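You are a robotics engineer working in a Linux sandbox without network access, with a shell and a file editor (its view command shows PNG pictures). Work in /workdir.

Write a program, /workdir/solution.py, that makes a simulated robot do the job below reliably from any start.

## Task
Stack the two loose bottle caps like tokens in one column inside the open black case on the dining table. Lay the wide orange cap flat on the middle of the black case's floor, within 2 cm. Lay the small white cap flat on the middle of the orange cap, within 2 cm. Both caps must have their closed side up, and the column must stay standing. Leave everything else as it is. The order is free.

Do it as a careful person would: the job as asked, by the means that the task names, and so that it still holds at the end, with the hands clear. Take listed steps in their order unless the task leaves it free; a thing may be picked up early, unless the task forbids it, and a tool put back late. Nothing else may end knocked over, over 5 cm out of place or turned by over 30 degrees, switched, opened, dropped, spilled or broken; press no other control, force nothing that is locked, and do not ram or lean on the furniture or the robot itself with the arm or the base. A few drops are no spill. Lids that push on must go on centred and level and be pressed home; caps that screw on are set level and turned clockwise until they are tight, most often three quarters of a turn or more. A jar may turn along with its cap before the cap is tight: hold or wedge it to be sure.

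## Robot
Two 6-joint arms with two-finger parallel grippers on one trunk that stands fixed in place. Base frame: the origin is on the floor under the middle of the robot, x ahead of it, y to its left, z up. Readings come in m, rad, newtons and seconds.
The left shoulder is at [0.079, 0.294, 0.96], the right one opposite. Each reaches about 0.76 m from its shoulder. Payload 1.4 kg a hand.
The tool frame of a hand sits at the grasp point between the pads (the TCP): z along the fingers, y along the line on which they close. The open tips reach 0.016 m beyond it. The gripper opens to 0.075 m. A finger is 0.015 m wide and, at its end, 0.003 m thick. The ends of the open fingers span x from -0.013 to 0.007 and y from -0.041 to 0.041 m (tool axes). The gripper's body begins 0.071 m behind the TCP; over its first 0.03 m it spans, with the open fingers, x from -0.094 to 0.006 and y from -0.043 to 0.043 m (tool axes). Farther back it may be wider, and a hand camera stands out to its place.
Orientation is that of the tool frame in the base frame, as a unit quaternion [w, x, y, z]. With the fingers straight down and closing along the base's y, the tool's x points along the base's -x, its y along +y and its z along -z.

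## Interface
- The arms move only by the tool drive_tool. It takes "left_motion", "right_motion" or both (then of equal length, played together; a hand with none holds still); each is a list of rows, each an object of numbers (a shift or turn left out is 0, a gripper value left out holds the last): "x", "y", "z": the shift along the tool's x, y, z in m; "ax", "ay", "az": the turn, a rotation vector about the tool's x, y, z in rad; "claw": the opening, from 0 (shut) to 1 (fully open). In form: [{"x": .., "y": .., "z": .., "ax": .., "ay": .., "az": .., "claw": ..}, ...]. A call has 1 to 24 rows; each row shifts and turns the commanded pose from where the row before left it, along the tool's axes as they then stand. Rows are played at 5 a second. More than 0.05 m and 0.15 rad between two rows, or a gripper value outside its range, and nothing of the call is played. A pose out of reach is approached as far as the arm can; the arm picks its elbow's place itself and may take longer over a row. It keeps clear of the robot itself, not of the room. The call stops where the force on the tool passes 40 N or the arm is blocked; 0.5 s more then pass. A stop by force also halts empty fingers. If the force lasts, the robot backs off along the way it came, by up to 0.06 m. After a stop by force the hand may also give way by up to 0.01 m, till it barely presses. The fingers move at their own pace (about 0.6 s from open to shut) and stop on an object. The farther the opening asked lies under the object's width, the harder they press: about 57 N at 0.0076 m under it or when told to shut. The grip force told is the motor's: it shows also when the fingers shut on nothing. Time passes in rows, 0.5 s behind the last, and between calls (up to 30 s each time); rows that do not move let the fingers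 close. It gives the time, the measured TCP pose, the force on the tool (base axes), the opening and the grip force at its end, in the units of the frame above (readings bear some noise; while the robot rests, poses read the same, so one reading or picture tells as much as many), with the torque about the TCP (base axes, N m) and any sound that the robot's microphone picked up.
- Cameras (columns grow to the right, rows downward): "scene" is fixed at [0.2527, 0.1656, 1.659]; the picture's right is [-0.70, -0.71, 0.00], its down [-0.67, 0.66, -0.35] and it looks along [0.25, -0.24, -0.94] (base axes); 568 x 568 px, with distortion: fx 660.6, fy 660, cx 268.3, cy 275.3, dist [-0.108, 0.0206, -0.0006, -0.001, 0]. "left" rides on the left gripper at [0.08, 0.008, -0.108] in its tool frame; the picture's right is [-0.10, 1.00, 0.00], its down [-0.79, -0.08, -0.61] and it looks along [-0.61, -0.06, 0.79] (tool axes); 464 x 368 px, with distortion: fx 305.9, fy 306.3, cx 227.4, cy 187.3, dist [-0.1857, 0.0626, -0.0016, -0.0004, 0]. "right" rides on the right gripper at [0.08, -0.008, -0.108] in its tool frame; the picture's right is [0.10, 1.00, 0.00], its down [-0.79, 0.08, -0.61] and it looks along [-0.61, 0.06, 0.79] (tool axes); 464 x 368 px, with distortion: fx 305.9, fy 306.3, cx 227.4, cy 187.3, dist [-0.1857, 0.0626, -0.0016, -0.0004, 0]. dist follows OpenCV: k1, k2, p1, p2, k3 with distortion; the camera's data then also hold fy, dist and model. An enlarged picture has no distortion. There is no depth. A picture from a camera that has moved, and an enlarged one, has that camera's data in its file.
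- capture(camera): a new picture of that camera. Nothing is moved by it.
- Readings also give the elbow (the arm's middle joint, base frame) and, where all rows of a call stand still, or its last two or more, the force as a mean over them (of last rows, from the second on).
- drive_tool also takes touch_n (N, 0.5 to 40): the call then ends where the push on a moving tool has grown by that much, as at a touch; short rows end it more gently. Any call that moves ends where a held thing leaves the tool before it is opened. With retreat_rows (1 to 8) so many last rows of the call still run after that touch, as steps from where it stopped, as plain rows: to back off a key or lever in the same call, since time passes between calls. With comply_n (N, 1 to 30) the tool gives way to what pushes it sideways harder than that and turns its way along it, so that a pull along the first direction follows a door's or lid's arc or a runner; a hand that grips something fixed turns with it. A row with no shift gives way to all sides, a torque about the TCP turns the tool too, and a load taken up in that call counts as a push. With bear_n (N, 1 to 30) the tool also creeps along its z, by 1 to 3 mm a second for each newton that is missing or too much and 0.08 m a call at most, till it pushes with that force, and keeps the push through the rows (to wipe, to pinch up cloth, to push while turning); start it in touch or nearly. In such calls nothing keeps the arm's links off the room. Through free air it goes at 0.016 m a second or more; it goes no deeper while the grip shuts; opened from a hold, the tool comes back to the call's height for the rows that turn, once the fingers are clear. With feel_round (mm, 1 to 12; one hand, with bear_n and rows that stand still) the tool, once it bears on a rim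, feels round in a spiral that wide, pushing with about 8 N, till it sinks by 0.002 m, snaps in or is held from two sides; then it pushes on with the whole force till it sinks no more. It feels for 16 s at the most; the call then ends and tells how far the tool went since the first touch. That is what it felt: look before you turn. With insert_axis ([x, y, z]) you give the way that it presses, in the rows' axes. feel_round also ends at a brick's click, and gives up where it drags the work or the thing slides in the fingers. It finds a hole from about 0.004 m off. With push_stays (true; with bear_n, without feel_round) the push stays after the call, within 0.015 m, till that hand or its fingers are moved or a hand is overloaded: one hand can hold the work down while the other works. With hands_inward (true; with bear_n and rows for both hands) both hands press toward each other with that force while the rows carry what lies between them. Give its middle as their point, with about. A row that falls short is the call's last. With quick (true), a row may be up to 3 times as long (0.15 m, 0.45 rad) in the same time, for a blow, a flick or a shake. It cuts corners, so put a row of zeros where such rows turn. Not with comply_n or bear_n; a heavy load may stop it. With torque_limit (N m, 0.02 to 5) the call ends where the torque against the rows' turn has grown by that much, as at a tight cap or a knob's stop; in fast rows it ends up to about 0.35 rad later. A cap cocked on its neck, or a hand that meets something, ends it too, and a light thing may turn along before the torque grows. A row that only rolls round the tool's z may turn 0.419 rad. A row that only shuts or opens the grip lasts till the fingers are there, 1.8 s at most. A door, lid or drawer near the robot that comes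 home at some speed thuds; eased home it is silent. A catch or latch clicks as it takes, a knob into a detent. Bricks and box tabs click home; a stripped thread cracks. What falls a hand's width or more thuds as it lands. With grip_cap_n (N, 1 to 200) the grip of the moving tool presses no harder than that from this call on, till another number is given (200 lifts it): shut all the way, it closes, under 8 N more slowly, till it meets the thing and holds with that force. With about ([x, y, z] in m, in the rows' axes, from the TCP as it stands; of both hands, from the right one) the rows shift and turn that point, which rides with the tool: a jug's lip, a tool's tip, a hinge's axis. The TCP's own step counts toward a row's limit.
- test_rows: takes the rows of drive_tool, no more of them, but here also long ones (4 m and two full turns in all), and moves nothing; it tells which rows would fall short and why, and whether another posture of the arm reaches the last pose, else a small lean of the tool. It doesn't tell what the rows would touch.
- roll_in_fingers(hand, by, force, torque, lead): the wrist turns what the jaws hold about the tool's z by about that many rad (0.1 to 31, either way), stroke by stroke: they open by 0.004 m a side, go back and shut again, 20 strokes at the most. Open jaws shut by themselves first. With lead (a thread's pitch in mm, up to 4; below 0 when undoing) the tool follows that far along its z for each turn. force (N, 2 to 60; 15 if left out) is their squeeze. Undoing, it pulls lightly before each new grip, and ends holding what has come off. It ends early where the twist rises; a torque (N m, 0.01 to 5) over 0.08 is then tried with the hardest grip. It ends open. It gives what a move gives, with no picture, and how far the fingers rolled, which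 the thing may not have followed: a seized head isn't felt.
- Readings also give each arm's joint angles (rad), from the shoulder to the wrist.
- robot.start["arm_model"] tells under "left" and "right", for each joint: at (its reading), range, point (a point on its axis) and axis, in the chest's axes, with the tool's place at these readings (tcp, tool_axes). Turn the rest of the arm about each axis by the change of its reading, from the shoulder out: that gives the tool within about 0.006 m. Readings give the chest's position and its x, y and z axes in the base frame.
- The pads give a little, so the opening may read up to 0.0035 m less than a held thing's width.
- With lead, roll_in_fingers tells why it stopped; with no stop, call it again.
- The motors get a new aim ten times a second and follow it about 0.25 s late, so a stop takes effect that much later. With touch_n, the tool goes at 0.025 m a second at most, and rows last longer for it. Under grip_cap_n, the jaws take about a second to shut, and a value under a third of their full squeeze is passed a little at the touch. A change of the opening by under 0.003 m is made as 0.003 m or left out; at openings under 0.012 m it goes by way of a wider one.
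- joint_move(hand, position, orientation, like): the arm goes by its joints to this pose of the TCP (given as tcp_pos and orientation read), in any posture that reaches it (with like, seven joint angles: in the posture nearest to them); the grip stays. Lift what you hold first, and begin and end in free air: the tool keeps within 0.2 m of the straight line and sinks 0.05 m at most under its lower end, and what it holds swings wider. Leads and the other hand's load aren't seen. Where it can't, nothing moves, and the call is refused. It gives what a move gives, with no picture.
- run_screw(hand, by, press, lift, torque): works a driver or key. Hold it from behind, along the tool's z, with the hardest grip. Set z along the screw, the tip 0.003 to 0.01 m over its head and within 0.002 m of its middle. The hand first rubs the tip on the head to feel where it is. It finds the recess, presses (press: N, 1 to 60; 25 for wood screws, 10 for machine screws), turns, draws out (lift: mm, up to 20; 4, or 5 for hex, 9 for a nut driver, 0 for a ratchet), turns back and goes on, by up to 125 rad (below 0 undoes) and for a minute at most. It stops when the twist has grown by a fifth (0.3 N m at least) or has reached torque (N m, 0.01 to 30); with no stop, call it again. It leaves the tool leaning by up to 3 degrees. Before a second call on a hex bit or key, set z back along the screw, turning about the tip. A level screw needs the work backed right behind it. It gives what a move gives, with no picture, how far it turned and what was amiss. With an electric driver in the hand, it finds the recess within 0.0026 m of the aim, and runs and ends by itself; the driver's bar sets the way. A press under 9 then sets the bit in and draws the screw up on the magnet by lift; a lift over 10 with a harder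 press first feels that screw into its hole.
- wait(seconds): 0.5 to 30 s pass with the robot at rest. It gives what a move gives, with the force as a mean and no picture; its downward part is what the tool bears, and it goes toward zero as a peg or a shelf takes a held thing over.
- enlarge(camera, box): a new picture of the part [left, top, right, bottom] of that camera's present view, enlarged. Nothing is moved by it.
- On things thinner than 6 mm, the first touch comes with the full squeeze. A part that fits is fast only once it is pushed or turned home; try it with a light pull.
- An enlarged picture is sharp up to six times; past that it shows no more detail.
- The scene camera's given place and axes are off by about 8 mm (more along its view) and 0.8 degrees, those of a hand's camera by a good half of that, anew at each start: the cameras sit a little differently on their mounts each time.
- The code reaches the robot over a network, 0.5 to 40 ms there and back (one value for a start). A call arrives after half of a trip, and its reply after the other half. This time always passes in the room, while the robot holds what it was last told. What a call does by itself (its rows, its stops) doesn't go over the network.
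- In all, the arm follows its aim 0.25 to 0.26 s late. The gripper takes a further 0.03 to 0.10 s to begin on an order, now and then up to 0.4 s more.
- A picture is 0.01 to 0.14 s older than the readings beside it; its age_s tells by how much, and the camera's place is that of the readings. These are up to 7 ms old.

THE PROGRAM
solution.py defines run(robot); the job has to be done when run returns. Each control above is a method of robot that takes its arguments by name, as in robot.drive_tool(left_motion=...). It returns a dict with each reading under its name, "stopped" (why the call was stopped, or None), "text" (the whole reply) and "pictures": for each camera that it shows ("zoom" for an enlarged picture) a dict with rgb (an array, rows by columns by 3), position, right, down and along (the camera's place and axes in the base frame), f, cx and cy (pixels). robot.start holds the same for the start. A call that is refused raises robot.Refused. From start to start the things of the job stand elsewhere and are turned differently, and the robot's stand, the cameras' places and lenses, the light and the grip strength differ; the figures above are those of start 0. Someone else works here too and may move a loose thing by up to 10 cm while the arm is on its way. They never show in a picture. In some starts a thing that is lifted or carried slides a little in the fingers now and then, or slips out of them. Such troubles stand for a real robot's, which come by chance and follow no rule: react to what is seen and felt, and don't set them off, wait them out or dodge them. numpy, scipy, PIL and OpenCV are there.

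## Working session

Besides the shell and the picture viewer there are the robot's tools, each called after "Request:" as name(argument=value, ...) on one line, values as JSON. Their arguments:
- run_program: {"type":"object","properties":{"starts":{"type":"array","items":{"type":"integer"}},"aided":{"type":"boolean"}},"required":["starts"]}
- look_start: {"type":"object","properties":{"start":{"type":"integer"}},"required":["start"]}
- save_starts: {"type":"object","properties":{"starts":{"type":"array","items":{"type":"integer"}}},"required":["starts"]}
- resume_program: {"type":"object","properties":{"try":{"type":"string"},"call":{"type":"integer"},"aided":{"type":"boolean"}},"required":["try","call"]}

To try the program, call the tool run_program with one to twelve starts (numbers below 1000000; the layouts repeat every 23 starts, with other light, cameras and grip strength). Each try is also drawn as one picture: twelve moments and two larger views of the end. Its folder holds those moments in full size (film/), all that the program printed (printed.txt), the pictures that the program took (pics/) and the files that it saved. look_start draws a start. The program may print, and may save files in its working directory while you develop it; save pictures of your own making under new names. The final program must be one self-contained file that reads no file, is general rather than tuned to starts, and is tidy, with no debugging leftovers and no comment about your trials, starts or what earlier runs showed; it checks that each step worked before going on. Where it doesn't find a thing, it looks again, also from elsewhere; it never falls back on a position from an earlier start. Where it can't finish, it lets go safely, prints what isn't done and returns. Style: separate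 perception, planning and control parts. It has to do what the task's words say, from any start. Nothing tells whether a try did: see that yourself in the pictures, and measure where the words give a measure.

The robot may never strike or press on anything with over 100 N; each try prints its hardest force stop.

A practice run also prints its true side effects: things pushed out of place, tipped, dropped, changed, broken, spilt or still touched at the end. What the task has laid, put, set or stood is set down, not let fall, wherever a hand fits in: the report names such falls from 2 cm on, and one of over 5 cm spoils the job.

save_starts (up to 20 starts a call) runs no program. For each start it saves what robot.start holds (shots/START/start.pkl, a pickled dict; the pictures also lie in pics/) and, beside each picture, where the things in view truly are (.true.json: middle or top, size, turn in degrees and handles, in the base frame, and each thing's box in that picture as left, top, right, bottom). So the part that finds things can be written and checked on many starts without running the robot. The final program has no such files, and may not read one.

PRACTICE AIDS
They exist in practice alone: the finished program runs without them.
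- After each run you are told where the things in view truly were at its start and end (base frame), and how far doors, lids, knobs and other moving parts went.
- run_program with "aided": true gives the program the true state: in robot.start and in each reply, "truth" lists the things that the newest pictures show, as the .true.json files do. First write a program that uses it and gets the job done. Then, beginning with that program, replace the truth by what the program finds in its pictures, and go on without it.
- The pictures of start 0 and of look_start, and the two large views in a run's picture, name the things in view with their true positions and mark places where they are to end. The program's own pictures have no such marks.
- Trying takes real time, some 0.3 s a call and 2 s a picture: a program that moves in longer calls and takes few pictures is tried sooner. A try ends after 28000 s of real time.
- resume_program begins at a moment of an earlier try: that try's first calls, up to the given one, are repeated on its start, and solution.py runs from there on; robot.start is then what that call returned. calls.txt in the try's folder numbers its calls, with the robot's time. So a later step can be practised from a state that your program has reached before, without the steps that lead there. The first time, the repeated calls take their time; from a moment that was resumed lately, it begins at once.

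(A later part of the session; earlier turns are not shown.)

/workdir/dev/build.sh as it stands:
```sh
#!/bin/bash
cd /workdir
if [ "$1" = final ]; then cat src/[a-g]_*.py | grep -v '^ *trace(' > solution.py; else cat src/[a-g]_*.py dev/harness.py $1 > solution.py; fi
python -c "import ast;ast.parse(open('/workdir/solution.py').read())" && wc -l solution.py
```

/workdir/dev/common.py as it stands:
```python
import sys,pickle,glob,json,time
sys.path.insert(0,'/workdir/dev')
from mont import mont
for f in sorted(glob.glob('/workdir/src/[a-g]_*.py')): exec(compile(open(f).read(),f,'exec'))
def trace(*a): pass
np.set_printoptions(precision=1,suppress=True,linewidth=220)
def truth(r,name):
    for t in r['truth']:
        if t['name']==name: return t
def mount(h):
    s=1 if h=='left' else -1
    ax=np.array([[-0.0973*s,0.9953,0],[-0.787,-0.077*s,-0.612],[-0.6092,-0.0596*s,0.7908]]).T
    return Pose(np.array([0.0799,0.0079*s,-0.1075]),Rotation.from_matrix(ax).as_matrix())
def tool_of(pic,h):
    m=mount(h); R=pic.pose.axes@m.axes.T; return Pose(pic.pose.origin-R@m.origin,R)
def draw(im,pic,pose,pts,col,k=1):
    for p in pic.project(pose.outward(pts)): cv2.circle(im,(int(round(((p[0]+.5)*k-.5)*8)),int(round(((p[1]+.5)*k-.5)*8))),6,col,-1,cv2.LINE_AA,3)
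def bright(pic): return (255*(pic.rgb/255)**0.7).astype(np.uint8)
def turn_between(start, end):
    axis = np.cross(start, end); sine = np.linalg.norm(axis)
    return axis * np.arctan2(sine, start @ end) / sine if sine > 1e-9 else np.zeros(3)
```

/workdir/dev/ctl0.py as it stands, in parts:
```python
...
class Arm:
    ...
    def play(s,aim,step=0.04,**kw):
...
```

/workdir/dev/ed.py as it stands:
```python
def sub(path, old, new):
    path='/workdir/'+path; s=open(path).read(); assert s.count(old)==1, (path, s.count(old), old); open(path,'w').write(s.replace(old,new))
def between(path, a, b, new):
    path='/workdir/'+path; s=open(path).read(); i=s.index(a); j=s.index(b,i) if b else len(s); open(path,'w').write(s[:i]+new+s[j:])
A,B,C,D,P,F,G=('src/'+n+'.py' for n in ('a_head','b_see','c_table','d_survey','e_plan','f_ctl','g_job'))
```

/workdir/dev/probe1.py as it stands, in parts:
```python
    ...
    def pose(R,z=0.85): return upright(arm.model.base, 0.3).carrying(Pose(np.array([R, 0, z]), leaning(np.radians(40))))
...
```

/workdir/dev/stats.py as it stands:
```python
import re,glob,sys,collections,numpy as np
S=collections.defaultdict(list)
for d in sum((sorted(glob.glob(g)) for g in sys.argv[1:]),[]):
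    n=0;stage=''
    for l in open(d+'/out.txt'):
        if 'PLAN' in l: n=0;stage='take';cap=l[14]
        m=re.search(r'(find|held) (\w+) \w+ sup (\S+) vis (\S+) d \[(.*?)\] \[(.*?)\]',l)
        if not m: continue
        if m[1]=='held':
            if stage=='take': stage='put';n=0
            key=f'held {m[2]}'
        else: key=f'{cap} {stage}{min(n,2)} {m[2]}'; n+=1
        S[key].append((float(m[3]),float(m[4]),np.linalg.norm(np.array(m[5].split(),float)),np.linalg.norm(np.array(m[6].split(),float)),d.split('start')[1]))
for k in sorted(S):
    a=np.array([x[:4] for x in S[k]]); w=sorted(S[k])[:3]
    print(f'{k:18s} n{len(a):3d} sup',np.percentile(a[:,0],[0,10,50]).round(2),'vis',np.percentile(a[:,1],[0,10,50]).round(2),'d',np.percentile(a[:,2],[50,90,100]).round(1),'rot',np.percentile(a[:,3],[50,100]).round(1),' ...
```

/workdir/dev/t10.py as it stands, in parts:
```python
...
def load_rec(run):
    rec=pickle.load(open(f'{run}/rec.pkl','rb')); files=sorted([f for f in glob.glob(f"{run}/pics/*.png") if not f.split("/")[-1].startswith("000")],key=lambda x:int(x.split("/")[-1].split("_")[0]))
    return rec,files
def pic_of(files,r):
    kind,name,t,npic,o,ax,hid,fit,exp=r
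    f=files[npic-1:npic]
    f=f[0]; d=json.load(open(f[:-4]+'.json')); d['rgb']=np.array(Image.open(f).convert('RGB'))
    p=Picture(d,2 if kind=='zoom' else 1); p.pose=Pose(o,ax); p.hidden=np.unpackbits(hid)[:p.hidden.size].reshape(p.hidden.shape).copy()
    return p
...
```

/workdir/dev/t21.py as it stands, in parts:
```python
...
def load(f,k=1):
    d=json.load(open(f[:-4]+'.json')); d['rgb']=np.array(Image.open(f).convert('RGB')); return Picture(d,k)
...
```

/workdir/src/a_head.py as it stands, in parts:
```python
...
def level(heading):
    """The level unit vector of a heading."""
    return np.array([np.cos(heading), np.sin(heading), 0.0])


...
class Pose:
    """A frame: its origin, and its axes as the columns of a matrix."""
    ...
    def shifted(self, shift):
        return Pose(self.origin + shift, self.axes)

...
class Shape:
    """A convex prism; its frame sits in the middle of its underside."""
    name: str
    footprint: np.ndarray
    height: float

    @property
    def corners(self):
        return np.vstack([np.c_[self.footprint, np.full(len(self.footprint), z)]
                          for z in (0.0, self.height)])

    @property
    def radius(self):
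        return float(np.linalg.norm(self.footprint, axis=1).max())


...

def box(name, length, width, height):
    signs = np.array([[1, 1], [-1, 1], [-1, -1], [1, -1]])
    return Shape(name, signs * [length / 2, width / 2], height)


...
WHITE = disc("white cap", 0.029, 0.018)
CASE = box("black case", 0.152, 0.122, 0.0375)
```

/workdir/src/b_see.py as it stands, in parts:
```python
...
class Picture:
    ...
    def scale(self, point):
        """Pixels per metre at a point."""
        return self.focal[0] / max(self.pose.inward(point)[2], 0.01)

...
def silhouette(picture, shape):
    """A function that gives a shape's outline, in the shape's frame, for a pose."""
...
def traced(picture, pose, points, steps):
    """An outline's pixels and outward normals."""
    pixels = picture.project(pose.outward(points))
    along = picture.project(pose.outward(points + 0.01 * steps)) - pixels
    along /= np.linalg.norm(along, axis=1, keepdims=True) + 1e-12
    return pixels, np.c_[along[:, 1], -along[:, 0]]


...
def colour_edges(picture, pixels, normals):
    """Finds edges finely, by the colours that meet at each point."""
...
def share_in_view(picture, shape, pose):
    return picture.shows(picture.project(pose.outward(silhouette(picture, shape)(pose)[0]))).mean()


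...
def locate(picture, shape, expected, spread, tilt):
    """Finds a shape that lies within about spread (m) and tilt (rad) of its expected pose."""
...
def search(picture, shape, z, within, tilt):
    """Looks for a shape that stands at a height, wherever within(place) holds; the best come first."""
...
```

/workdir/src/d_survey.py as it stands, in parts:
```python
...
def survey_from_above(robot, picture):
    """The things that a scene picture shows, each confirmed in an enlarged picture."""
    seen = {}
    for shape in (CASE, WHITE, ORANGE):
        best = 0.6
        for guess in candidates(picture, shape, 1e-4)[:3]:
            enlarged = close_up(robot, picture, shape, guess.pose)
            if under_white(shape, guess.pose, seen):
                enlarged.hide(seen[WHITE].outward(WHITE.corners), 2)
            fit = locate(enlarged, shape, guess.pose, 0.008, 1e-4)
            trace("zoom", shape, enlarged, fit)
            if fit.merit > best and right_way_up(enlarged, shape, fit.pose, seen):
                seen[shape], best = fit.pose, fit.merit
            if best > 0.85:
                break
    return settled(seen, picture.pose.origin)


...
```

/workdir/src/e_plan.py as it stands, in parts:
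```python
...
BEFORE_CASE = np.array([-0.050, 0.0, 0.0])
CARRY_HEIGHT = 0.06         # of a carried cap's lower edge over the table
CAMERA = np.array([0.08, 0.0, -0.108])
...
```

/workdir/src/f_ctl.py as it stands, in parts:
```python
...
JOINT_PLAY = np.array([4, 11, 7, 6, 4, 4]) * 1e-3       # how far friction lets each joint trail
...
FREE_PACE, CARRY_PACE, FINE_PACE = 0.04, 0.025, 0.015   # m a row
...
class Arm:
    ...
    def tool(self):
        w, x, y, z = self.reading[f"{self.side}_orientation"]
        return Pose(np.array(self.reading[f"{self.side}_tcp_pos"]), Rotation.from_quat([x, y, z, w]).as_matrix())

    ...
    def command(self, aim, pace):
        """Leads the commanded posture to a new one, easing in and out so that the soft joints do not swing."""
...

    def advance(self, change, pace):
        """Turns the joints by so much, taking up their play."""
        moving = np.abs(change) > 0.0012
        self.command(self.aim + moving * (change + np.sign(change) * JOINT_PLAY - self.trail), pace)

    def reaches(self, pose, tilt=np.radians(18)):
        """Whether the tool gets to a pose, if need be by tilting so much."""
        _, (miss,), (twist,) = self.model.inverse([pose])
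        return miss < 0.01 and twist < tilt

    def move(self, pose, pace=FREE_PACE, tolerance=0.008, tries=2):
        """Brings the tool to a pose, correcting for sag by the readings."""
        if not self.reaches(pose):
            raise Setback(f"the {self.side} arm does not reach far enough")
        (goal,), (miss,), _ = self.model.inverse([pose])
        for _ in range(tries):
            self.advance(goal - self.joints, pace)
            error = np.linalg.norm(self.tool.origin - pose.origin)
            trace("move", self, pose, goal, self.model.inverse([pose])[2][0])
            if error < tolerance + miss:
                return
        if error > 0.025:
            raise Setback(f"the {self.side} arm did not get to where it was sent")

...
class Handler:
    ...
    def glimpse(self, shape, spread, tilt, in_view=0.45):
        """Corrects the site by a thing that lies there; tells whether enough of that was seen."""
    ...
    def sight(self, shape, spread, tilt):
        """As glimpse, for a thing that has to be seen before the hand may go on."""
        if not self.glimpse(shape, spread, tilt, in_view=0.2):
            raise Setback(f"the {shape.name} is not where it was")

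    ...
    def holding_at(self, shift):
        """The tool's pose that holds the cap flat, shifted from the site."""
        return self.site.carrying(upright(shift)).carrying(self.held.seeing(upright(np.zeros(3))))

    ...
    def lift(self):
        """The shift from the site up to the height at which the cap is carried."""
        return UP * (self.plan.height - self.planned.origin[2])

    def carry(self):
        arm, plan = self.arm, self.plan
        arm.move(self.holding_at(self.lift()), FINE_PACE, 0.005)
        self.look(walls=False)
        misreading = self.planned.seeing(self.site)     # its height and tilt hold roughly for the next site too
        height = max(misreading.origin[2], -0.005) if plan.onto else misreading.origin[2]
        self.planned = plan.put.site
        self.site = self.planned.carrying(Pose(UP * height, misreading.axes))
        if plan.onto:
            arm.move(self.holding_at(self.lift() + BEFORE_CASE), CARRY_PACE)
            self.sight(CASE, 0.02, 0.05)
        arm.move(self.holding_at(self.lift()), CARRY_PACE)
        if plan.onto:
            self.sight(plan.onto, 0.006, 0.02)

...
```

```bash
cd /workdir && cat > /tmp/e.py <<'E'
__name__='x'
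exec(open('/workdir/dev/t10.py').read())
ims=[]
for run in ('runs/016_start5009','runs/018_start5055','runs/018_start5049'):
    rec,files=load_rec(run); r=[r for r in rec if r[0]=='zoom' and r[1]=='black case'][0]; p=pic_of(files,r); pose=Pose(*r[7])
    pixels,normals=traced(p,pose,*silhouette(p,CASE)(pose)); shift,w=colour_edges(p,pixels,normals); print(p.scale(pose.origin).round(),shift[::3])
    im=cv2.resize((255*(p.rgb/255)**0.5).astype(np.uint8),None,fx=3,fy=3,interpolation=cv2.INTER_CUBIC); draw(im,p,pose,silhouette(p,CASE)(pose)[0],(0,255,0),3); draw(im,p,pose,CASE.corners,(255,0,0),3)
    ims.append(im[150:700,150:700])
Image.fromarray(np.hstack(ims)).save('/tmp/v.png')
E
python /tmp/e.py
```

```text
804.0 [-1.4 -1.2  0.1  0.1  0.1 -0.   0.3  0.1  0.1  0.3  0.2  0.6  0.1 -1.7 -1.6 -1.7 -1.7 -1.7 -1.7 -1.7 -1.4 -1.4  0.2  0.2  0.3  0.2  0.3  0.2  0.4  0.4  0.2 -0.  -0.2 -0.  -0.1 -0.1  0.  -0.  -0.  -0.1]
788.0 [-2.6 -2.  -2.  -2.  -2.  -2.  -2.  -2.  -1.9 -1.9 -1.9 -2.3  0.1  0.1  0.3  0.   0.1 -0.1  0.1 -0.2  0.1 -0.  -0.1 -0.  -0.1 -0.  -0.   0.   0.1  0.1  0.1 -0.9  0.1 -0.   0.1  0.2 -0.2  0.1  0.3  0.1]
796.0 [-0.5  0.1  0.1  0.3  0.1  0.4  0.   0.2 -0.1 -1.7 -2.3 -1.7 -2.3 -1.7 -2.1 -1.7 -1.5 -1.5 -1.4 -1.6 -0.1  0.4  0.1  0.2  0.2  0.2  0.1  0.   0.2 -1.5 -0.   0.  -0.1 -0.  -0.  -0.1  0.  -0.1 -0.  -0.1]
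```

View /tmp/v.png

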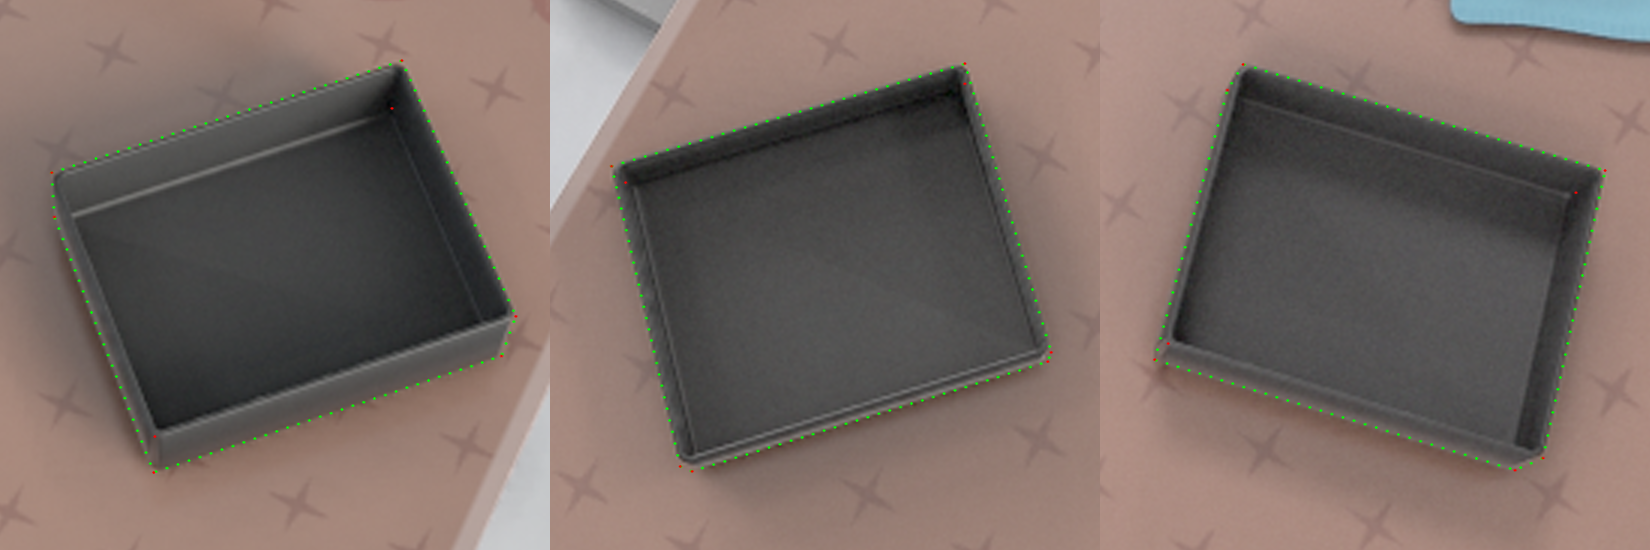

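```bash
cd /workdir && python - <<'E'
exec(open('dev/ed.py').read())
sub(A,'''    height: float

    @property
    def corners(self):
        return np.vstack([np.c_[self.footprint, np.full(len(self.footprint), z)]
                          for z in (0.0, self.height)])
''','''    height: float
    taper: float = 1.0      # the underside's size against the top's

    @property
    def corners(self):
        return np.vstack([np.c_[self.footprint * size, np.full(len(self.footprint), z)]
                          for size, z in ((self.taper, 0.0), (1.0, self.height))])
''')
sub(A,'def box(name, length, width, height):','def box(name, length, width, height, taper):')
sub(A,'[length / 2, width / 2], height)','[length / 2, width / 2], height, taper)')
sub(A,'0.152, 0.122, 0.0375)','0.152, 0.122, 0.0375, 0.985)')
sub(D,'        best = 0.6\n','        best = 0.45 if shape is CASE else 0.6\n')
sub(F,'''        if plan.onto:
            arm.move(self.holding_at(self.lift() + BEFORE_CASE), CARRY_PACE)
            self.sight(CASE, 0.02, 0.05)
''','''        if plan.onto:
            arm.move(self.holding_at(self.lift() + BEFORE_CASE), CARRY_PACE)
            if not self.glimpse(CASE, 0.02, 0.05):
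                arm.move(self.holding_at(self.lift() + BEFORE_CASE + STEP_BACK), CARRY_PACE)
                self.sight(CASE, 0.02, 0.05)
''')
sub(P,'''CARRY_HEIGHT = 0.06 ''','''STEP_BACK = np.array([-0.025, 0.0, 0.025])
CARRY_HEIGHT = 0.06 ''')
E
cat > dev/t22.py <<'E'
__name__='x'
exec(open('/workdir/dev/t10.py').read())
cv2.setNumThreads(1)
jobs=[]
for run in sorted(glob.glob('runs/01[125678]_*')+glob.glob('runs/02*')):
    if not glob.glob(run+'/rec.pkl') or run.endswith(('011_start104','012_start123','012_start104')): continue
    rec,files=load_rec(run); lastfind=None
    for r in rec:
        if r[0]=='zoom': lastfind=None
        if r[0]=='find':
            if r[1]=='black case' and lastfind==r[1]: jobs.append((run,files,r))
            lastfind=r[1]
def work(j):
    run,files,r=j; p=pic_of(files,r); rng=np.random.default_rng(int(r[2]*10)); out=[]
    for k in range(5):
        e=Pose(*r[8]).shifted(level(rng.uniform(0,7))*rng.uniform(.025,.10)*(k>0))
        if share_in_view(p,CASE,e)<.2: continue
        f=locate(p,CASE,e,0.006,0.02); out.append((k,round(float(f.support),2),round(float(f.visible),2),round(1e3*np.linalg.norm(f.pose.origin-r[7][0])),run[5:]))
    return out
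from concurrent.futures import ThreadPoolExecutor
with ThreadPoolExecutor(2) as ex: R=sum(ex.map(work,jobs),[])
U=sorted(r[1:] for r in R if r[0]==0); print(len(U),U[:8],max(u[2] for u in U))
M=sorted((r[1:] for r in R if r[0] and r[3]>10 and r[2]>.2),reverse=True); print(len(M),M[:14])
E
python dev/t22.py; python - <<'E'
from PIL import Image
import numpy as np
ims=[np.array(Image.open(f'/workdir/runs/019_start70010/pics/{n:03d}_right.png').convert('RGB'))[40:260,110:370] for n in (15,17,20,22,24,26,29)]
ims.append(ims[0]*0)
Image.fromarray(np.vstack([np.hstack(ims[:4]),np.hstack(ims[4:])])).resize((1560,660)).save('/tmp/v.png')
import json
for n in (15,17,20,22,24,26,29): print(n,np.round(np.array(json.load(open(f'/workdir/runs/019_start70010/pics/{n:03d}_right.json'))['position'])*1e3,1))
E
grep -E 'PLAN|move|find|grasp' runs/020_start70010/out.txt | sed -n 3,14p | cut -c1-160
```

```text
72 [(0.71, 0.44, 7, '011_start103'), (0.75, 0.42, 1, '020_start70001'), (0.89, 0.45, 2, '017_start5020'), (0.89, 0.47, 1, '018_start5043'), (0.9, 0.48, 0, '016_start5001'), (0.9, 0.84, 1, '018_start5052'), (0.91, 0.32, 0, '018_start5047'), (0.91, 0.43, 1, '015_start113')] 7
223 [(0.87, 0.39, 18, '015_start104'), (0.8, 0.36, 37, '017_start5014'), (0.77, 0.28, 32, '018_start5043'), (0.76, 0.41, 42, '016_start5012'), (0.75, 0.25, 53, '012_start120'), (0.74, 0.35, 48, '016_start5005'), (0.74, 0.23, 55, '012_start113'), (0.73, 0.4, 19, '018_start5040'), (0.7, 0.21, 41, '018_start5040'), (0.68, 0.39, 49, '018_start5055'), (0.64, 0.39, 14, '011_start106'), (0.63, 0.39, 51, '018_start5043'), (0.63, 0.29, 54, '012_start116'), (0.62, 0.42, 29, '011_start103')]
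15 [259.  -12.3 944.5]
17 [283.1  41.  893.1]
20 [287.   50.7 852.5]
22 [287.7  47.  847.5]
24 [289.9  44.9 847. ]
26 [286.3  43.2 849.2]
29 [290.9  51.4 853.1]
[   8.5] PLAN orange cap black case right lean 25 take 57 (0.0, gap 0.075) put 7 (0.4) h 0.820 cost 0.4 [ 547.3 -107.8  764. ]
>>> The right hand moves the orange cap to the black case.
[  16.3]   move right [315.9  91.3 885. ] err [-1.3 -1.3 -2.9] elbow 1.49 twist 0.0 gap 74.9 F [-1.2, -2.6, 0.0]
[  24.4] find orange cap sup 0.99 vis 1.00 d [ 6.6 25.5  7.9] [ 0.9 -0.3  0. ] at [349.8 158.6 767.9] tilt 1.0
[  27.4]   move right [341.2 144.9 831.8] err [-0.4  0.3  0.7] elbow 1.24 twist 0.0 gap 74.9 F [-3.0, -5.9, -0.6]
[  27.4] find orange cap sup 0.96 vis 1.00 d [-1.7 -0.6 -1. ] [ 0.3 -0.   0. ] at [348.2 158.  767. ] tilt 1.3
[  30.0]   move right [345.2 153.2 789. ] err [-2.6 -1.   0.1] elbow 1.24 twist 0.0 gap 74.9 F [0.2, -0.4, 1.3]
[  30.0] find orange cap sup 0.97 vis 1.00 d [-0.5 -0.7 -0.1] [ 0.2 -0.   0. ] at [347.6 157.3 766.9] tilt 1.5
[  30.0] grasp err [-1.4  1.7  0.2]
[  36.4]   move right [342.6 148.4 846.2] err [ 4.5 -1.8 -2.3] elbow 1.15 twist 0.0 gap 44.2 F [-0.3, 0.3, -2.3]
[  38.1]   move right [342.6 148.4 846.2] err [-0.7  1.4  3.2] elbow 1.15 twist 0.0 gap 44.2 F [3.9, 5.6, 0.4]
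[  42.5]   move right [ 487.8 -115.2  844.9] err [-1.2 -0.9  0.3] elbow 1.59 twist 0.0 gap 44.2 F [0.4, 0.5, -0.4]
```

View /tmp/v.png

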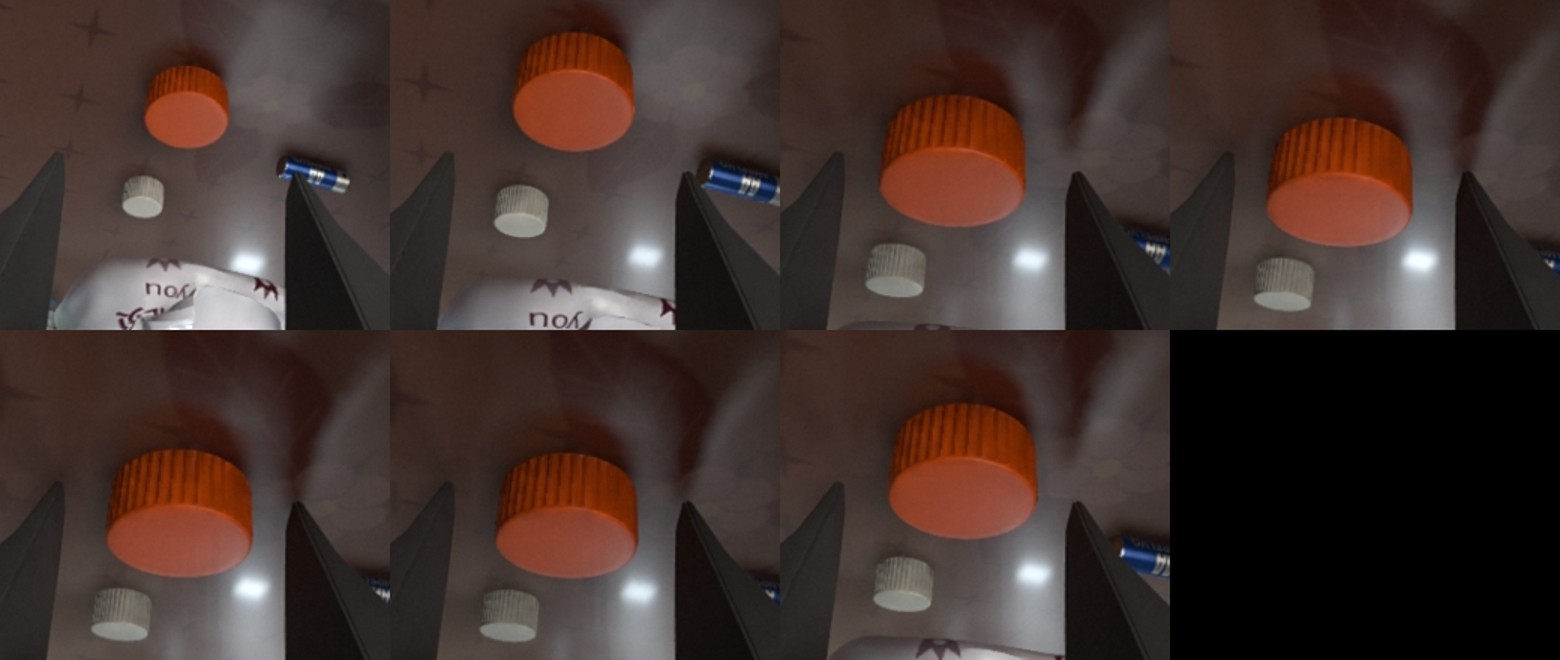

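```bash
cd /workdir && cat > /tmp/f.py <<'E'
import re,glob,numpy as np,collections
rows=[];N=collections.Counter()
for d in sorted(glob.glob('runs/01[5678]_*')+glob.glob('runs/02*')):
    if not glob.glob(d+'/out.txt'): continue
    prev=None;n=0
    for l in open(d+'/out.txt'):
        m=re.search(r'move (\w+) \[(.*?)\] err \[(.*?)\]',l)
        if 'grasp err' in l: n+=1
        if 'PLAN ' in l and n: N[n]+=1;n=0
        if 'lower' in l: prev=None
        if not m: continue
        g,e=np.array(m[2].split(),float),np.array(m[3].split(),float)
        if prev is not None and prev[0]==m[1]:
            c=g-prev[1]
            if np.linalg.norm(c)<9: rows.append((*c,*e))
        prev=(m[1],g+e)
    if n: N[n]+=1
R=np.array(rows); print(len(R),sorted(N.items()))
for k in range(3):
    c,e=R[:,k],R[:,3+k]; print('xyz'[k],'slope %.2f'%(c@e/(c@c)),'rms c %.1f e %.1f'%(c.std(),e.std()),'max',np.abs(e).max())
E
python /tmp/f.py
```

```text
110 [(1, 60), (2, 26), (3, 12), (4, 5), (5, 1)]
x slope 0.21 rms c 2.5 e 1.5 max 4.2
y slope 0.19 rms c 2.5 e 1.4 max 4.2
z slope 0.25 rms c 3.5 e 3.0 max 10.8
```

```bash
cd /workdir && python - <<'E'
exec(open('dev/ed.py').read())
between(F,'    def advance(self, change, pace):','    def reaches','''    def advance(self, change, pace, take_up=1.0):
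        """Turns the joints by so much, taking up that share of their play."""
        moving = np.abs(change) > 0.0012
        self.command(self.aim + moving * (change + take_up * (np.sign(change) * JOINT_PLAY - self.trail)), pace)

''')
sub(F,'''            self.advance(goal - self.joints, pace)
''','''            nudge = np.linalg.norm(self.tool.origin - pose.origin) < 0.012      # those tend to overshoot
            self.advance(goal - self.joints, pace, 0.6 if nudge else 1.0)
''')
E
dev/build.sh
```

```text
1396 solution.py
```

Request:
run_program(starts=[70013,70014,70015,70016,70017,70018,70019,70020,70021,70022,70023,70001])

```text
start 70013: the program ran to its end; ended at 114 s after 72 calls; force stops 0; side effects: none; picture: runs/021_start70013/film.png
truly, at the start (base frame, m): detergent bottle cap middle [0.361, 0.063, 0.77], turned -45.0 degrees; black case top [0.654, -0.052, 0.764], turned -146.0 degrees; lotion bottle cap middle [0.432, 0.134, 0.769], turned -45.0 degrees; aa battery middle [0.312, 0.155, 0.767], turned -45.0 degrees; overshoe pouch middle [0.554, 0.378, 0.769], turned -105.0 degrees; plastic carrier bag middle [0.348, 0.563, 0.806]; storage case middle [0.654, -0.052, 0.779], turned -146.0 degrees
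truly, at the end (base frame, m): detergent bottle cap middle [0.651, -0.057, 0.774], turned -72.0 degrees; black case top [0.655, -0.051, 0.764], turned -146.0 degrees; lotion bottle cap middle [0.648, -0.059, 0.793], turned -71.0 degrees; plastic carrier bag middle [0.348, 0.563, 0.806]; kitchen scale tare button middle [0.395, -0.742, 0.869], slid to -0.0 (shut 0.0, open 0.002); overshoe pouch middle [0.554, 0.378, 0.769], turned -105.0 degrees; kitchen scale middle [0.495, -0.764, 0.859], turned -135.0 degrees; striped dish sponge middle [0.595, 0.577, 0.779]; shower cap sachet middle [0.59, 0.601, 0.77], turned -71.0 degrees; aa battery middle [0.312, 0.155, 0.767], turned -45.0 degrees; dust mask sachet middle [0.618, 0.522, 0.763], turned -63.0 degrees; spray bottle trigger middle [0.304, -0.917, 1.075], turned to -0.0 degrees (shut 0.0, open 20.0); net scourer middle [0.536, 0.731, 0.768]
truly, parts that move: kitchen scale tare button slides from 0 (shut) to 2 (open) mm: -0 at the start, -0 to -0 on the way, -0 at the end; spray bottle trigger turns from 0 (shut) to 20 (open) degrees: -0 at the start, -0 to -0 on the way, -0 at the end
The right hand moves the orange cap to the black case.
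The right hand moves the white cap to the orange cap.
The orange cap lies 7 mm from the middle of the black case.
The white cap lies 3 mm from the middle of the orange cap.

start 70014: the program ran to its end; ended at 124 s after 83 calls; force stops 0; side effects: none; picture: runs/021_start70014/film.png
truly, at the start (base frame, m): detergent bottle cap middle [0.448, 0.047, 0.77], turned -45.0 degrees; black case top [0.646, -0.092, 0.764], turned -113.0 degrees; lotion bottle cap middle [0.518, 0.118, 0.769], turned -45.0 degrees; aa battery middle [0.398, 0.139, 0.767], turned -45.0 degrees; storage case middle [0.646, -0.092, 0.779], turned -113.0 degrees; plastic carrier bag middle [0.524, 0.457, 0.806]
truly, at the end (base frame, m): detergent bottle cap middle [0.653, -0.093, 0.774], turned -67.0 degrees; black case top [0.646, -0.092, 0.764], turned -113.0 degrees; lotion bottle cap middle [0.648, -0.097, 0.793], turned -69.0 degrees; plastic carrier bag middle [0.524, 0.457, 0.806]; aa battery middle [0.398, 0.139, 0.767], turned -45.0 degrees
The right hand moves the orange cap to the black case.
The right hand moves the white cap to the orange cap.
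The orange cap lies 6 mm from the middle of the black case.
The white cap lies 7 mm from the middle of the orange cap.

start 70015: the program ran to its end; ended at 110 s after 72 calls; force stops 0; side effects: none; picture: runs/021_start70015/film.png
truly, at the start (base frame, m): detergent bottle cap middle [0.375, 0.049, 0.77], turned -45.0 degrees; black case top [0.573, -0.061, 0.764], turned 157.0 degrees; lotion bottle cap middle [0.445, 0.12, 0.769], turned -45.0 degrees; aa battery middle [0.325, 0.141, 0.767], turned -45.0 degrees; plastic carrier bag middle [0.524, 0.387, 0.806]; storage case middle [0.573, -0.061, 0.779], turned 157.0 degrees; overshoe pouch middle [0.731, 0.201, 0.769], turned -105.0 degrees
truly, at the end (base frame, m): detergent bottle cap middle [0.57, -0.065, 0.774], turned -55.0 degrees; black case top [0.573, -0.061, 0.764], turned 157.0 degrees; lotion bottle cap middle [0.568, -0.068, 0.793], turned -67.0 degrees; plastic carrier bag middle [0.524, 0.387, 0.806]; aa battery middle [0.325, 0.141, 0.767], turned -45.0 degrees
The right hand moves the orange cap to the black case.
The right hand moves the white cap to the orange cap.
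The orange cap lies 6 mm from the middle of the black case.
The white cap lies 3 mm from the middle of the orange cap.

start 70016: the program ran to its end; ended at 113 s after 74 calls; force stops 0; side effects: none; picture: runs/021_start70016/film.png
truly, at the start (base frame, m): detergent bottle cap middle [0.291, 0.133, 0.77], turned -45.0 degrees; black case top [0.52, -0.073, 0.764], turned 132.0 degrees; lotion bottle cap middle [0.362, 0.204, 0.769], turned -45.0 degrees; aa battery middle [0.242, 0.225, 0.767], turned -45.0 degrees; storage case middle [0.52, -0.073, 0.779], turned 132.0 degrees; plastic carrier bag middle [0.524, 0.387, 0.806]
truly, at the end (base frame, m): detergent bottle cap middle [0.521, -0.07, 0.774], turned -83.0 degrees; black case top [0.52, -0.073, 0.764], turned 132.0 degrees; lotion bottle cap middle [0.518, -0.072, 0.793], turned -76.0 degrees; plastic carrier bag middle [0.524, 0.387, 0.805]; aa battery middle [0.242, 0.225, 0.767], turned -45.0 degrees
The right hand moves the orange cap to the black case.
The right hand moves the white cap to the orange cap.
The orange cap lies 3 mm from the middle of the black case.
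The white cap lies 4 mm from the middle of the orange cap.

start 70017: the program ran to its end; ended at 205 s after 125 calls; force stops 0; side effects: none; picture: runs/021_start70017/film.png
truly, at the start (base frame, m): detergent bottle cap middle [0.565, 0.001, 0.77], turned -45.0 degrees; black case top [0.663, -0.138, 0.764], turned -5.0 degrees; lotion bottle cap middle [0.636, 0.071, 0.769], turned -45.0 degrees; aa battery middle [0.516, 0.092, 0.767], turned -45.0 degrees; storage case middle [0.663, -0.138, 0.779], turned -5.0 degrees; plastic carrier bag middle [0.595, 0.457, 0.806]
truly, at the end (base frame, m): detergent bottle cap middle [0.665, -0.14, 0.774], turned -79.0 degrees; black case top [0.663, -0.138, 0.764], turned -5.0 degrees; lotion bottle cap middle [0.661, -0.142, 0.793], turned -80.0 degrees; plastic carrier bag middle [0.595, 0.457, 0.806]
The right hand moves the orange cap to the black case.
The right hand moves the white cap to the orange cap.
Setback: the white cap is too far for the right arm.
The left hand moves the white cap to the bare table.
The right hand moves the white cap to the orange cap.
The orange cap lies 2 mm from the middle of the black case.
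The white cap lies 4 mm from the middle of the orange cap.

start 70018: the program ran to its end; ended at 110 s after 70 calls; force stops 0; side effects: none; picture: runs/021_start70018/film.png
truly, at the start (base frame, m): detergent bottle cap middle [0.439, 0.043, 0.77], turned -45.0 degrees; black case top [0.544, -0.131, 0.764], turned 67.0 degrees; lotion bottle cap middle [0.51, 0.114, 0.769], turned -45.0 degrees; aa battery middle [0.39, 0.135, 0.767], turned -45.0 degrees; storage case middle [0.544, -0.131, 0.779], turned 67.0 degrees; plastic carrier bag middle [0.524, 0.387, 0.806]
truly, at the end (base frame, m): detergent bottle cap middle [0.539, -0.132, 0.774], turned -62.0 degrees; black case top [0.544, -0.131, 0.764], turned 67.0 degrees; lotion bottle cap middle [0.537, -0.134, 0.793], turned -81.0 degrees; plastic carrier bag middle [0.524, 0.387, 0.806]; aa battery middle [0.39, 0.135, 0.767], turned -45.0 degrees
The right hand moves the orange cap to the black case.
The right hand moves the white cap to the orange cap.
The orange cap lies 6 mm from the middle of the black case.
The white cap lies 3 mm from the middle of the orange cap.

start 70019: the program ran to its end; ended at 119 s after 75 calls; force stops 0; side effects: none; picture: runs/021_start70019/film.png
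truly, at the start (base frame, m): detergent bottle cap middle [0.46, -0.035, 0.77], turned -45.0 degrees; black case top [0.662, -0.208, 0.764], turned -93.0 degrees; lotion bottle cap middle [0.53, 0.035, 0.769], turned -45.0 degrees; aa battery middle [0.41, 0.056, 0.767], turned -45.0 degrees; storage case middle [0.662, -0.208, 0.779], turned -93.0 degrees; plastic carrier bag middle [0.524, 0.387, 0.806]
truly, at the end (base frame, m): detergent bottle cap middle [0.665, -0.211, 0.774], turned -68.0 degrees; black case top [0.662, -0.208, 0.764], turned -93.0 degrees; lotion bottle cap middle [0.665, -0.213, 0.793], turned -70.0 degrees; plastic carrier bag middle [0.524, 0.387, 0.806]
The right hand moves the orange cap to the black case.
The right hand moves the white cap to the orange cap.
The orange cap lies 4 mm from the middle of the black case.
The white cap lies 3 mm from the middle of the orange cap.

start 70020: the program ran to its end; ended at 120 s after 78 calls; force stops 0; side effects: none; picture: runs/021_start70020/film.png
truly, at the start (base frame, m): detergent bottle cap middle [0.453, -0.014, 0.77], turned -45.0 degrees; black case top [0.681, -0.077, 0.764], turned -93.0 degrees; lotion bottle cap middle [0.523, 0.057, 0.769], turned -45.0 degrees; aa battery middle [0.403, 0.078, 0.767], turned -45.0 degrees; storage case middle [0.681, -0.077, 0.779], turned -93.0 degrees
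truly, at the end (base frame, m): detergent bottle cap middle [0.687, -0.075, 0.774], turned -77.0 degrees; black case top [0.681, -0.077, 0.764], turned -93.0 degrees; lotion bottle cap middle [0.689, -0.075, 0.793], turned -61.0 degrees; plastic carrier bag middle [0.595, 0.387, 0.806]
The right hand moves the orange cap to the black case.
The right hand moves the white cap to the orange cap.
The orange cap lies 7 mm from the middle of the black case.
The white cap lies 3 mm from the middle of the orange cap.

start 70021: the program ran to its end; ended at 108 s after 72 calls; force stops 0; side effects: none; picture: runs/021_start70021/film.png
truly, at the start (base frame, m): detergent bottle cap middle [0.487, -0.063, 0.77], turned -45.0 degrees; black case top [0.625, -0.092, 0.764], turned -139.0 degrees; lotion bottle cap middle [0.558, 0.008, 0.769], turned -45.0 degrees; aa battery middle [0.438, 0.029, 0.767], turned -45.0 degrees; storage case middle [0.625, -0.092, 0.779], turned -139.0 degrees; plastic carrier bag middle [0.489, 0.422, 0.806]; overshoe pouch middle [0.695, 0.237, 0.769], turned -105.0 degrees
truly, at the end (base frame, m): detergent bottle cap middle [0.627, -0.091, 0.774], turned -23.0 degrees; black case top [0.625, -0.092, 0.764], turned -139.0 degrees; lotion bottle cap middle [0.625, -0.092, 0.793], turned -41.0 degrees; plastic carrier bag middle [0.489, 0.422, 0.806]
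The right hand moves the orange cap to the black case.
The right hand moves the white cap to the orange cap.
The orange cap lies 2 mm from the middle of the black case.
The white cap lies 2 mm from the middle of the orange cap.

start 70022: the program ran to its end; ended at 115 s after 73 calls; force stops 0; side effects: none; picture: runs/021_start70022/film.png
truly, at the start (base frame, m): detergent bottle cap middle [0.302, 0.122, 0.77], turned -45.0 degrees; black case top [0.586, -0.013, 0.764], turned -57.0 degrees; lotion bottle cap middle [0.373, 0.193, 0.769], turned -45.0 degrees; aa battery middle [0.253, 0.214, 0.767], turned -45.0 degrees; plastic carrier bag middle [0.524, 0.387, 0.806]; storage case middle [0.586, -0.013, 0.779], turned -57.0 degrees
truly, at the end (base frame, m): detergent bottle cap middle [0.586, -0.01, 0.774], turned -79.0 degrees; black case top [0.586, -0.013, 0.764], turned -57.0 degrees; lotion bottle cap middle [0.581, -0.01, 0.793], turned -74.0 degrees; plastic carrier bag middle [0.524, 0.387, 0.805]; aa battery middle [0.253, 0.214, 0.767], turned -45.0 degrees
The right hand moves the orange cap to the black case.
The right hand moves the white cap to the orange cap.
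The orange cap lies 4 mm from the middle of the black case.
The white cap lies 4 mm from the middle of the orange cap.

start 70023: the program ran to its end; ended at 121 s after 73 calls; force stops 0; side effects: none; picture: runs/021_start70023/film.png
truly, at the start (base frame, m): detergent bottle cap middle [0.487, 0.091, 0.77], turned -45.0 degrees; black case top [0.569, -0.126, 0.764], turned -62.0 degrees; lotion bottle cap middle [0.558, 0.162, 0.769], turned -45.0 degrees; aa battery middle [0.438, 0.183, 0.767], turned -45.0 degrees; plastic carrier bag middle [0.56, 0.422, 0.806]; storage case middle [0.569, -0.126, 0.779], turned -62.0 degrees
truly, at the end (base frame, m): detergent bottle cap middle [0.57, -0.123, 0.774], turned -67.0 degrees; black case top [0.569, -0.126, 0.764], turned -62.0 degrees; lotion bottle cap middle [0.565, -0.12, 0.793], turned -67.0 degrees; plastic carrier bag middle [0.56, 0.422, 0.806]; aa battery middle [0.438, 0.183, 0.767], turned -45.0 degrees
The right hand moves the orange cap to the black case.
The left hand moves the white cap to the orange cap.
The orange cap lies 3 mm from the middle of the black case.
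The white cap lies 5 mm from the middle of the orange cap.

start 70001: the program ran to its end; ended at 112 s after 73 calls; force stops 0; side effects: none; picture: runs/021_start70001/film.png
truly, at the start (base frame, m): detergent bottle cap middle [0.347, 0.218, 0.77], turned -45.0 degrees; black case top [0.612, 0.11, 0.764], turned 153.0 degrees; lotion bottle cap middle [0.418, 0.289, 0.769], turned -45.0 degrees; aa battery middle [0.298, 0.31, 0.767], turned -45.0 degrees; storage case middle [0.612, 0.11, 0.779], turned 153.0 degrees; plastic carrier bag middle [0.595, 0.457, 0.806]
truly, at the end (base frame, m): detergent bottle cap middle [0.61, 0.114, 0.774], turned -33.0 degrees; black case top [0.612, 0.11, 0.764], turned 153.0 degrees; lotion bottle cap middle [0.608, 0.118, 0.793], turned -63.0 degrees; aa battery middle [0.298, 0.31, 0.767], turned -45.0 degrees; plastic carrier bag middle [0.595, 0.457, 0.806]
The left hand moves the orange cap to the black case.
The left hand moves the white cap to the orange cap.
The orange cap lies 5 mm from the middle of the black case.
The white cap lies 4 mm from the middle of the orange cap.
```

```bash
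cd /workdir && python dev/stats.py 'runs/021_*'; sed -i "s#sorted(glob.glob('runs/01\[5678\]_\*')+glob.glob('runs/02\*'))#sorted(glob.glob('runs/021*'))#" /tmp/f.py; python /tmp/f.py; grep -h -E 'STOP|SOUND' runs/021*/out.txt | head; grep -h 'fingers' runs/021*/out.txt | awk '{print $(NF>6?3:3), $4}' | sort | head -4; for d in runs/021*; do grep -B1 -E '^\[.*move' $d/out.txt | grep lower | sed 's/.*want/want/' | cut -d'[' -f1 | tr '\n' '|'; echo; done
```

```text
held orange        n 49 sup [0.83 0.88 0.94] vis [0.29 0.45 0.71] d [0.  0.3 3.5] rot [0.  1.8] worst ['70022', '70017', '70023'] far 70017
held white         n 51 sup [0.75 0.89 0.96] vis [0.54 0.54 0.62] d [0.  0.6 3.4] rot [0.  4.7] worst ['70001', '70023', '70001'] far 70019
o put0 black       n 12 sup [0.95 0.95 0.98] vis [0.42 0.47 0.78] d [17.4 25.4 26.8] rot [2.  3.5] worst ['70019', '70022', '70018'] far 70013
o put1 black       n 12 sup [0.8  0.9  0.98] vis [0.37 0.39 0.44] d [ 3.5  6.8 13.9] rot [0.3 2.1] worst ['70018', '70014', '70015'] far 70001
o put2 black       n  1 sup [0.98 0.98 0.98] vis [0.4 0.4 0.4] d [4.5 4.5 4.5] rot [0.4 0.4] worst ['70001'] far 70001
o take0 orange     n 12 sup [0.96 0.97 1.  ] vis [0.94 1.   1.  ] d [21.5 30.6 33.8] rot [1.5 2.4] worst ['70022', '70021', '70016'] far 70023
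o take1 orange     n 12 sup [0.88 0.94 0.97] vis [1. 1. 1.] d [3.3 4.6 6.1] rot [0.9 1.8] worst ['70022', '70019', '70023'] far 70017
o take2 orange     n 18 sup [0.82 0.88 0.94] vis [1. 1. 1.] d [2.4 4.5 5.1] rot [0.1 0.4] worst ['70001', '70013', '70016'] far 70022
w put0 black       n 12 sup [0.85 0.93 0.97] vis [0.51 0.54 0.81] d [16.3 24.8 26.7] rot [1.9 2.9] worst ['70017', '70022', '70020'] far 70013
w put1 orange      n 12 sup [0.64 0.72 0.96] vis [0.62 0.75 1.  ] d [4.2 6.1 7.6] rot [0.4 0.8] worst ['70018', '70023', '70001'] far 70017
w put2 orange      n 13 sup [0.62 0.73 0.79] vis [0.47 0.49 0.76] d [2.5 3.4 4.7] rot [0.1 0.1] worst ['70023', '70020', '70022'] far 70022
w take0 white      n 14 sup [0.75 0.99 1.  ] vis [1. 1. 1.] d [20.9 25.8 29.5] rot [1.2 1.9] worst ['70022', '70021', '70016'] far 70013
w take1 white      n 14 sup [0.71 0.88 0.96] vis [1. 1. 1.] d [4.  5.8 6.6] rot [1.1 1.7] worst ['70022', '70016', '70023'] far 70017
w take2 white      n 18 sup [0.53 0.78 0.9 ] vis [1. 1. 1.] d [2.1 4.7 6. ] rot [0.2 0.4] worst ['70022', '70016', '70017'] far 70022
20 [(1, 19), (2, 3), (3, 1), (4, 2)]
x slope 0.17 rms c 2.9 e 1.4 max 3.3
y slope -0.01 rms c 2.3 e 1.0 max 3.0
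z slope -0.14 rms c 2.5 e 3.5 max 11.4
fingers 0.86
fingers 0.94
fingers 0.94
fingers 0.94
want -7.4 is -0.7 |want -4.2 is -3.4 |
want -7.4 is -0.3 |want -3.3 is -2.3 |
want -5.5 is 0.1 |want -7.0 is -2.2 |
want -7.7 is -0.9 |want -3.7 is -2.0 |
want -5.8 is -0.8 |want -9.3 is -2.1 |
want -4.3 is 1.4 |want -5.7 is -0.1 |want 0.3 is -2.4 |
want -6.4 is -1.0 |want -2.5 is -2.8 |
want -7.5 is -0.3 |want -8.2 is -1.2 |
want -6.9 is -0.4 |want -6.8 is -2.4 |
want -7.3 is 0.4 |want -4.0 is -2.7 |
want -6.3 is 0.9 |want -5.5 is -0.1 |
want -5.2 is -0.2 |want 4.4 is -2.7 |
```

```bash
cd /workdir && dev/build.sh final && awk 'length>120{print FNR": "length}' solution.py; grep -n -i -E 'trace\(|open\(|pickle|debug|truth|start [0-9]' solution.py; sed -n 1,20p solution.py; sed -n '/^# ---- Colour cues/,/^# ---- Fitting/p;/^def without_spill/,/^def locate_held/p;/^HOVER/,/^MOST_LEAN/p' solution.py; cp solution.py dev/final_v2.py
```

```text
1323 solution.py
"""Stack two bottle caps, closed side up, in the middle of an open black case.

The scene camera tells roughly where things are.  Each hand then steers by its
own camera, in which its fingers, the cap and the target are measured together,
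so that the errors of the arm's readings drop out.  After every transfer the
table is surveyed anew, and the next step follows from what is seen.

Parts: geometry, perception, planning, control, job.  Units: m, rad, N.
"""
from dataclasses import dataclass, replace

import cv2
import numpy as np
from scipy.spatial.transform import Rotation

# =============================================================================
# Geometry
# =============================================================================

UP = np.array([0.0, 0.0, 1.0])
# ---- Colour cues: higher on the thing than around it, whatever the light ----

def orange_cue(picture):
    return picture.logs[..., 0] - picture.logs[..., 2]


def white_cue(picture):
    return 0.5 * (picture.logs[..., 1] - 2.5 * (picture.logs[..., 0] - picture.logs[..., 1]))


def black_cue(picture):
    """High for dark greys; it levels off at both ends, so that inner rims and gaudy things make weak edges."""
    top = picture.logs.max(axis=-1)
    lightness = top + 1.5 * (top - picture.logs.min(axis=-1)) - picture.usual_brightness
    return -0.63 * np.clip(lightness, -0.3, 0.7) - 0.07 * lightness


CUES = {ORANGE: orange_cue, WHITE: white_cue, CASE: black_cue}
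CUE_STEP = 0.05             # a cue's fall per pixel at a clear edge
COLOUR_STEP = 6.0           # ... and the colour's change, in grey levels


# ---- Fitting outlines to edges ----
def without_spill(picture, outline, fit):
    """Lowers the case's support where its dark grey goes on beyond the outline, as it does at an inner rim."""
    pixels, normals = traced(picture, fit.pose, *outline(fit.pose))
    shown = picture.shows(pixels) & picture.shows(pixels + 7 * normals)
    if not shown.any():
        return fit
    inside, outside = sample(picture.logs, np.stack([pixels - 6 * normals, pixels + 7 * normals])[:, shown])
    dark = outside.mean(axis=1) < picture.usual_brightness - 0.3
    grey = outside[:, 0] - outside[:, 1] < np.median(inside[:, 0] - inside[:, 1]) + 0.1
    return replace(fit, support=fit.support - 1.5 * np.mean(dark & grey))


def locate(picture, shape, expected, spread, tilt):
    """Finds a shape that lies within about spread (m) and tilt (rad) of its expected pose."""
    cue_image, outline = CUES[shape](picture), silhouette(picture, shape)
    swings, reaches, count = ((-0.07, 0.0, 0.07), (14, 10, 7, 5), 6) if shape is CASE else ((0.0,), (7, 5), 4)
    doubt = [spread] * 3 + [tilt, tilt, 0.06 if shape is CASE else 1e-4]
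    reach = int(np.clip(2.5 * spread * picture.scale(expected.origin), 8, 90))
    poses = [pose for swing in swings
             for pose in nearer_and_farther(picture, expected.turned(UP * swing), 1.5 * spread, 5)]
    fits = [fit_outline(picture, cue_image, outline, start, expected, doubt, reaches)
            for start in (expected, *best_shifts(picture, cue_image, outline, poses, reach, count))]
    return max((without_spill(picture, outline, fit) if shape is CASE else fit for fit in fits),
               key=lambda fit: fit.merit)


def locate_held(picture, cap, expected):
HOVER = np.array([-0.010, 0.0, 0.042])
LOOK_OUT = np.array([-0.050, 0.0, 0.125])
BEFORE_CASE = np.array([-0.050, 0.0, 0.0])
STEP_BACK = np.array([-0.025, 0.0, 0.025])
CARRY_HEIGHT = 0.06         # of a carried cap's lower edge over the table
CAMERA = np.array([0.08, 0.0, -0.108])
MOST_LEAN = np.radians(50)  # beyond this the hand's camera comes down on the table
```

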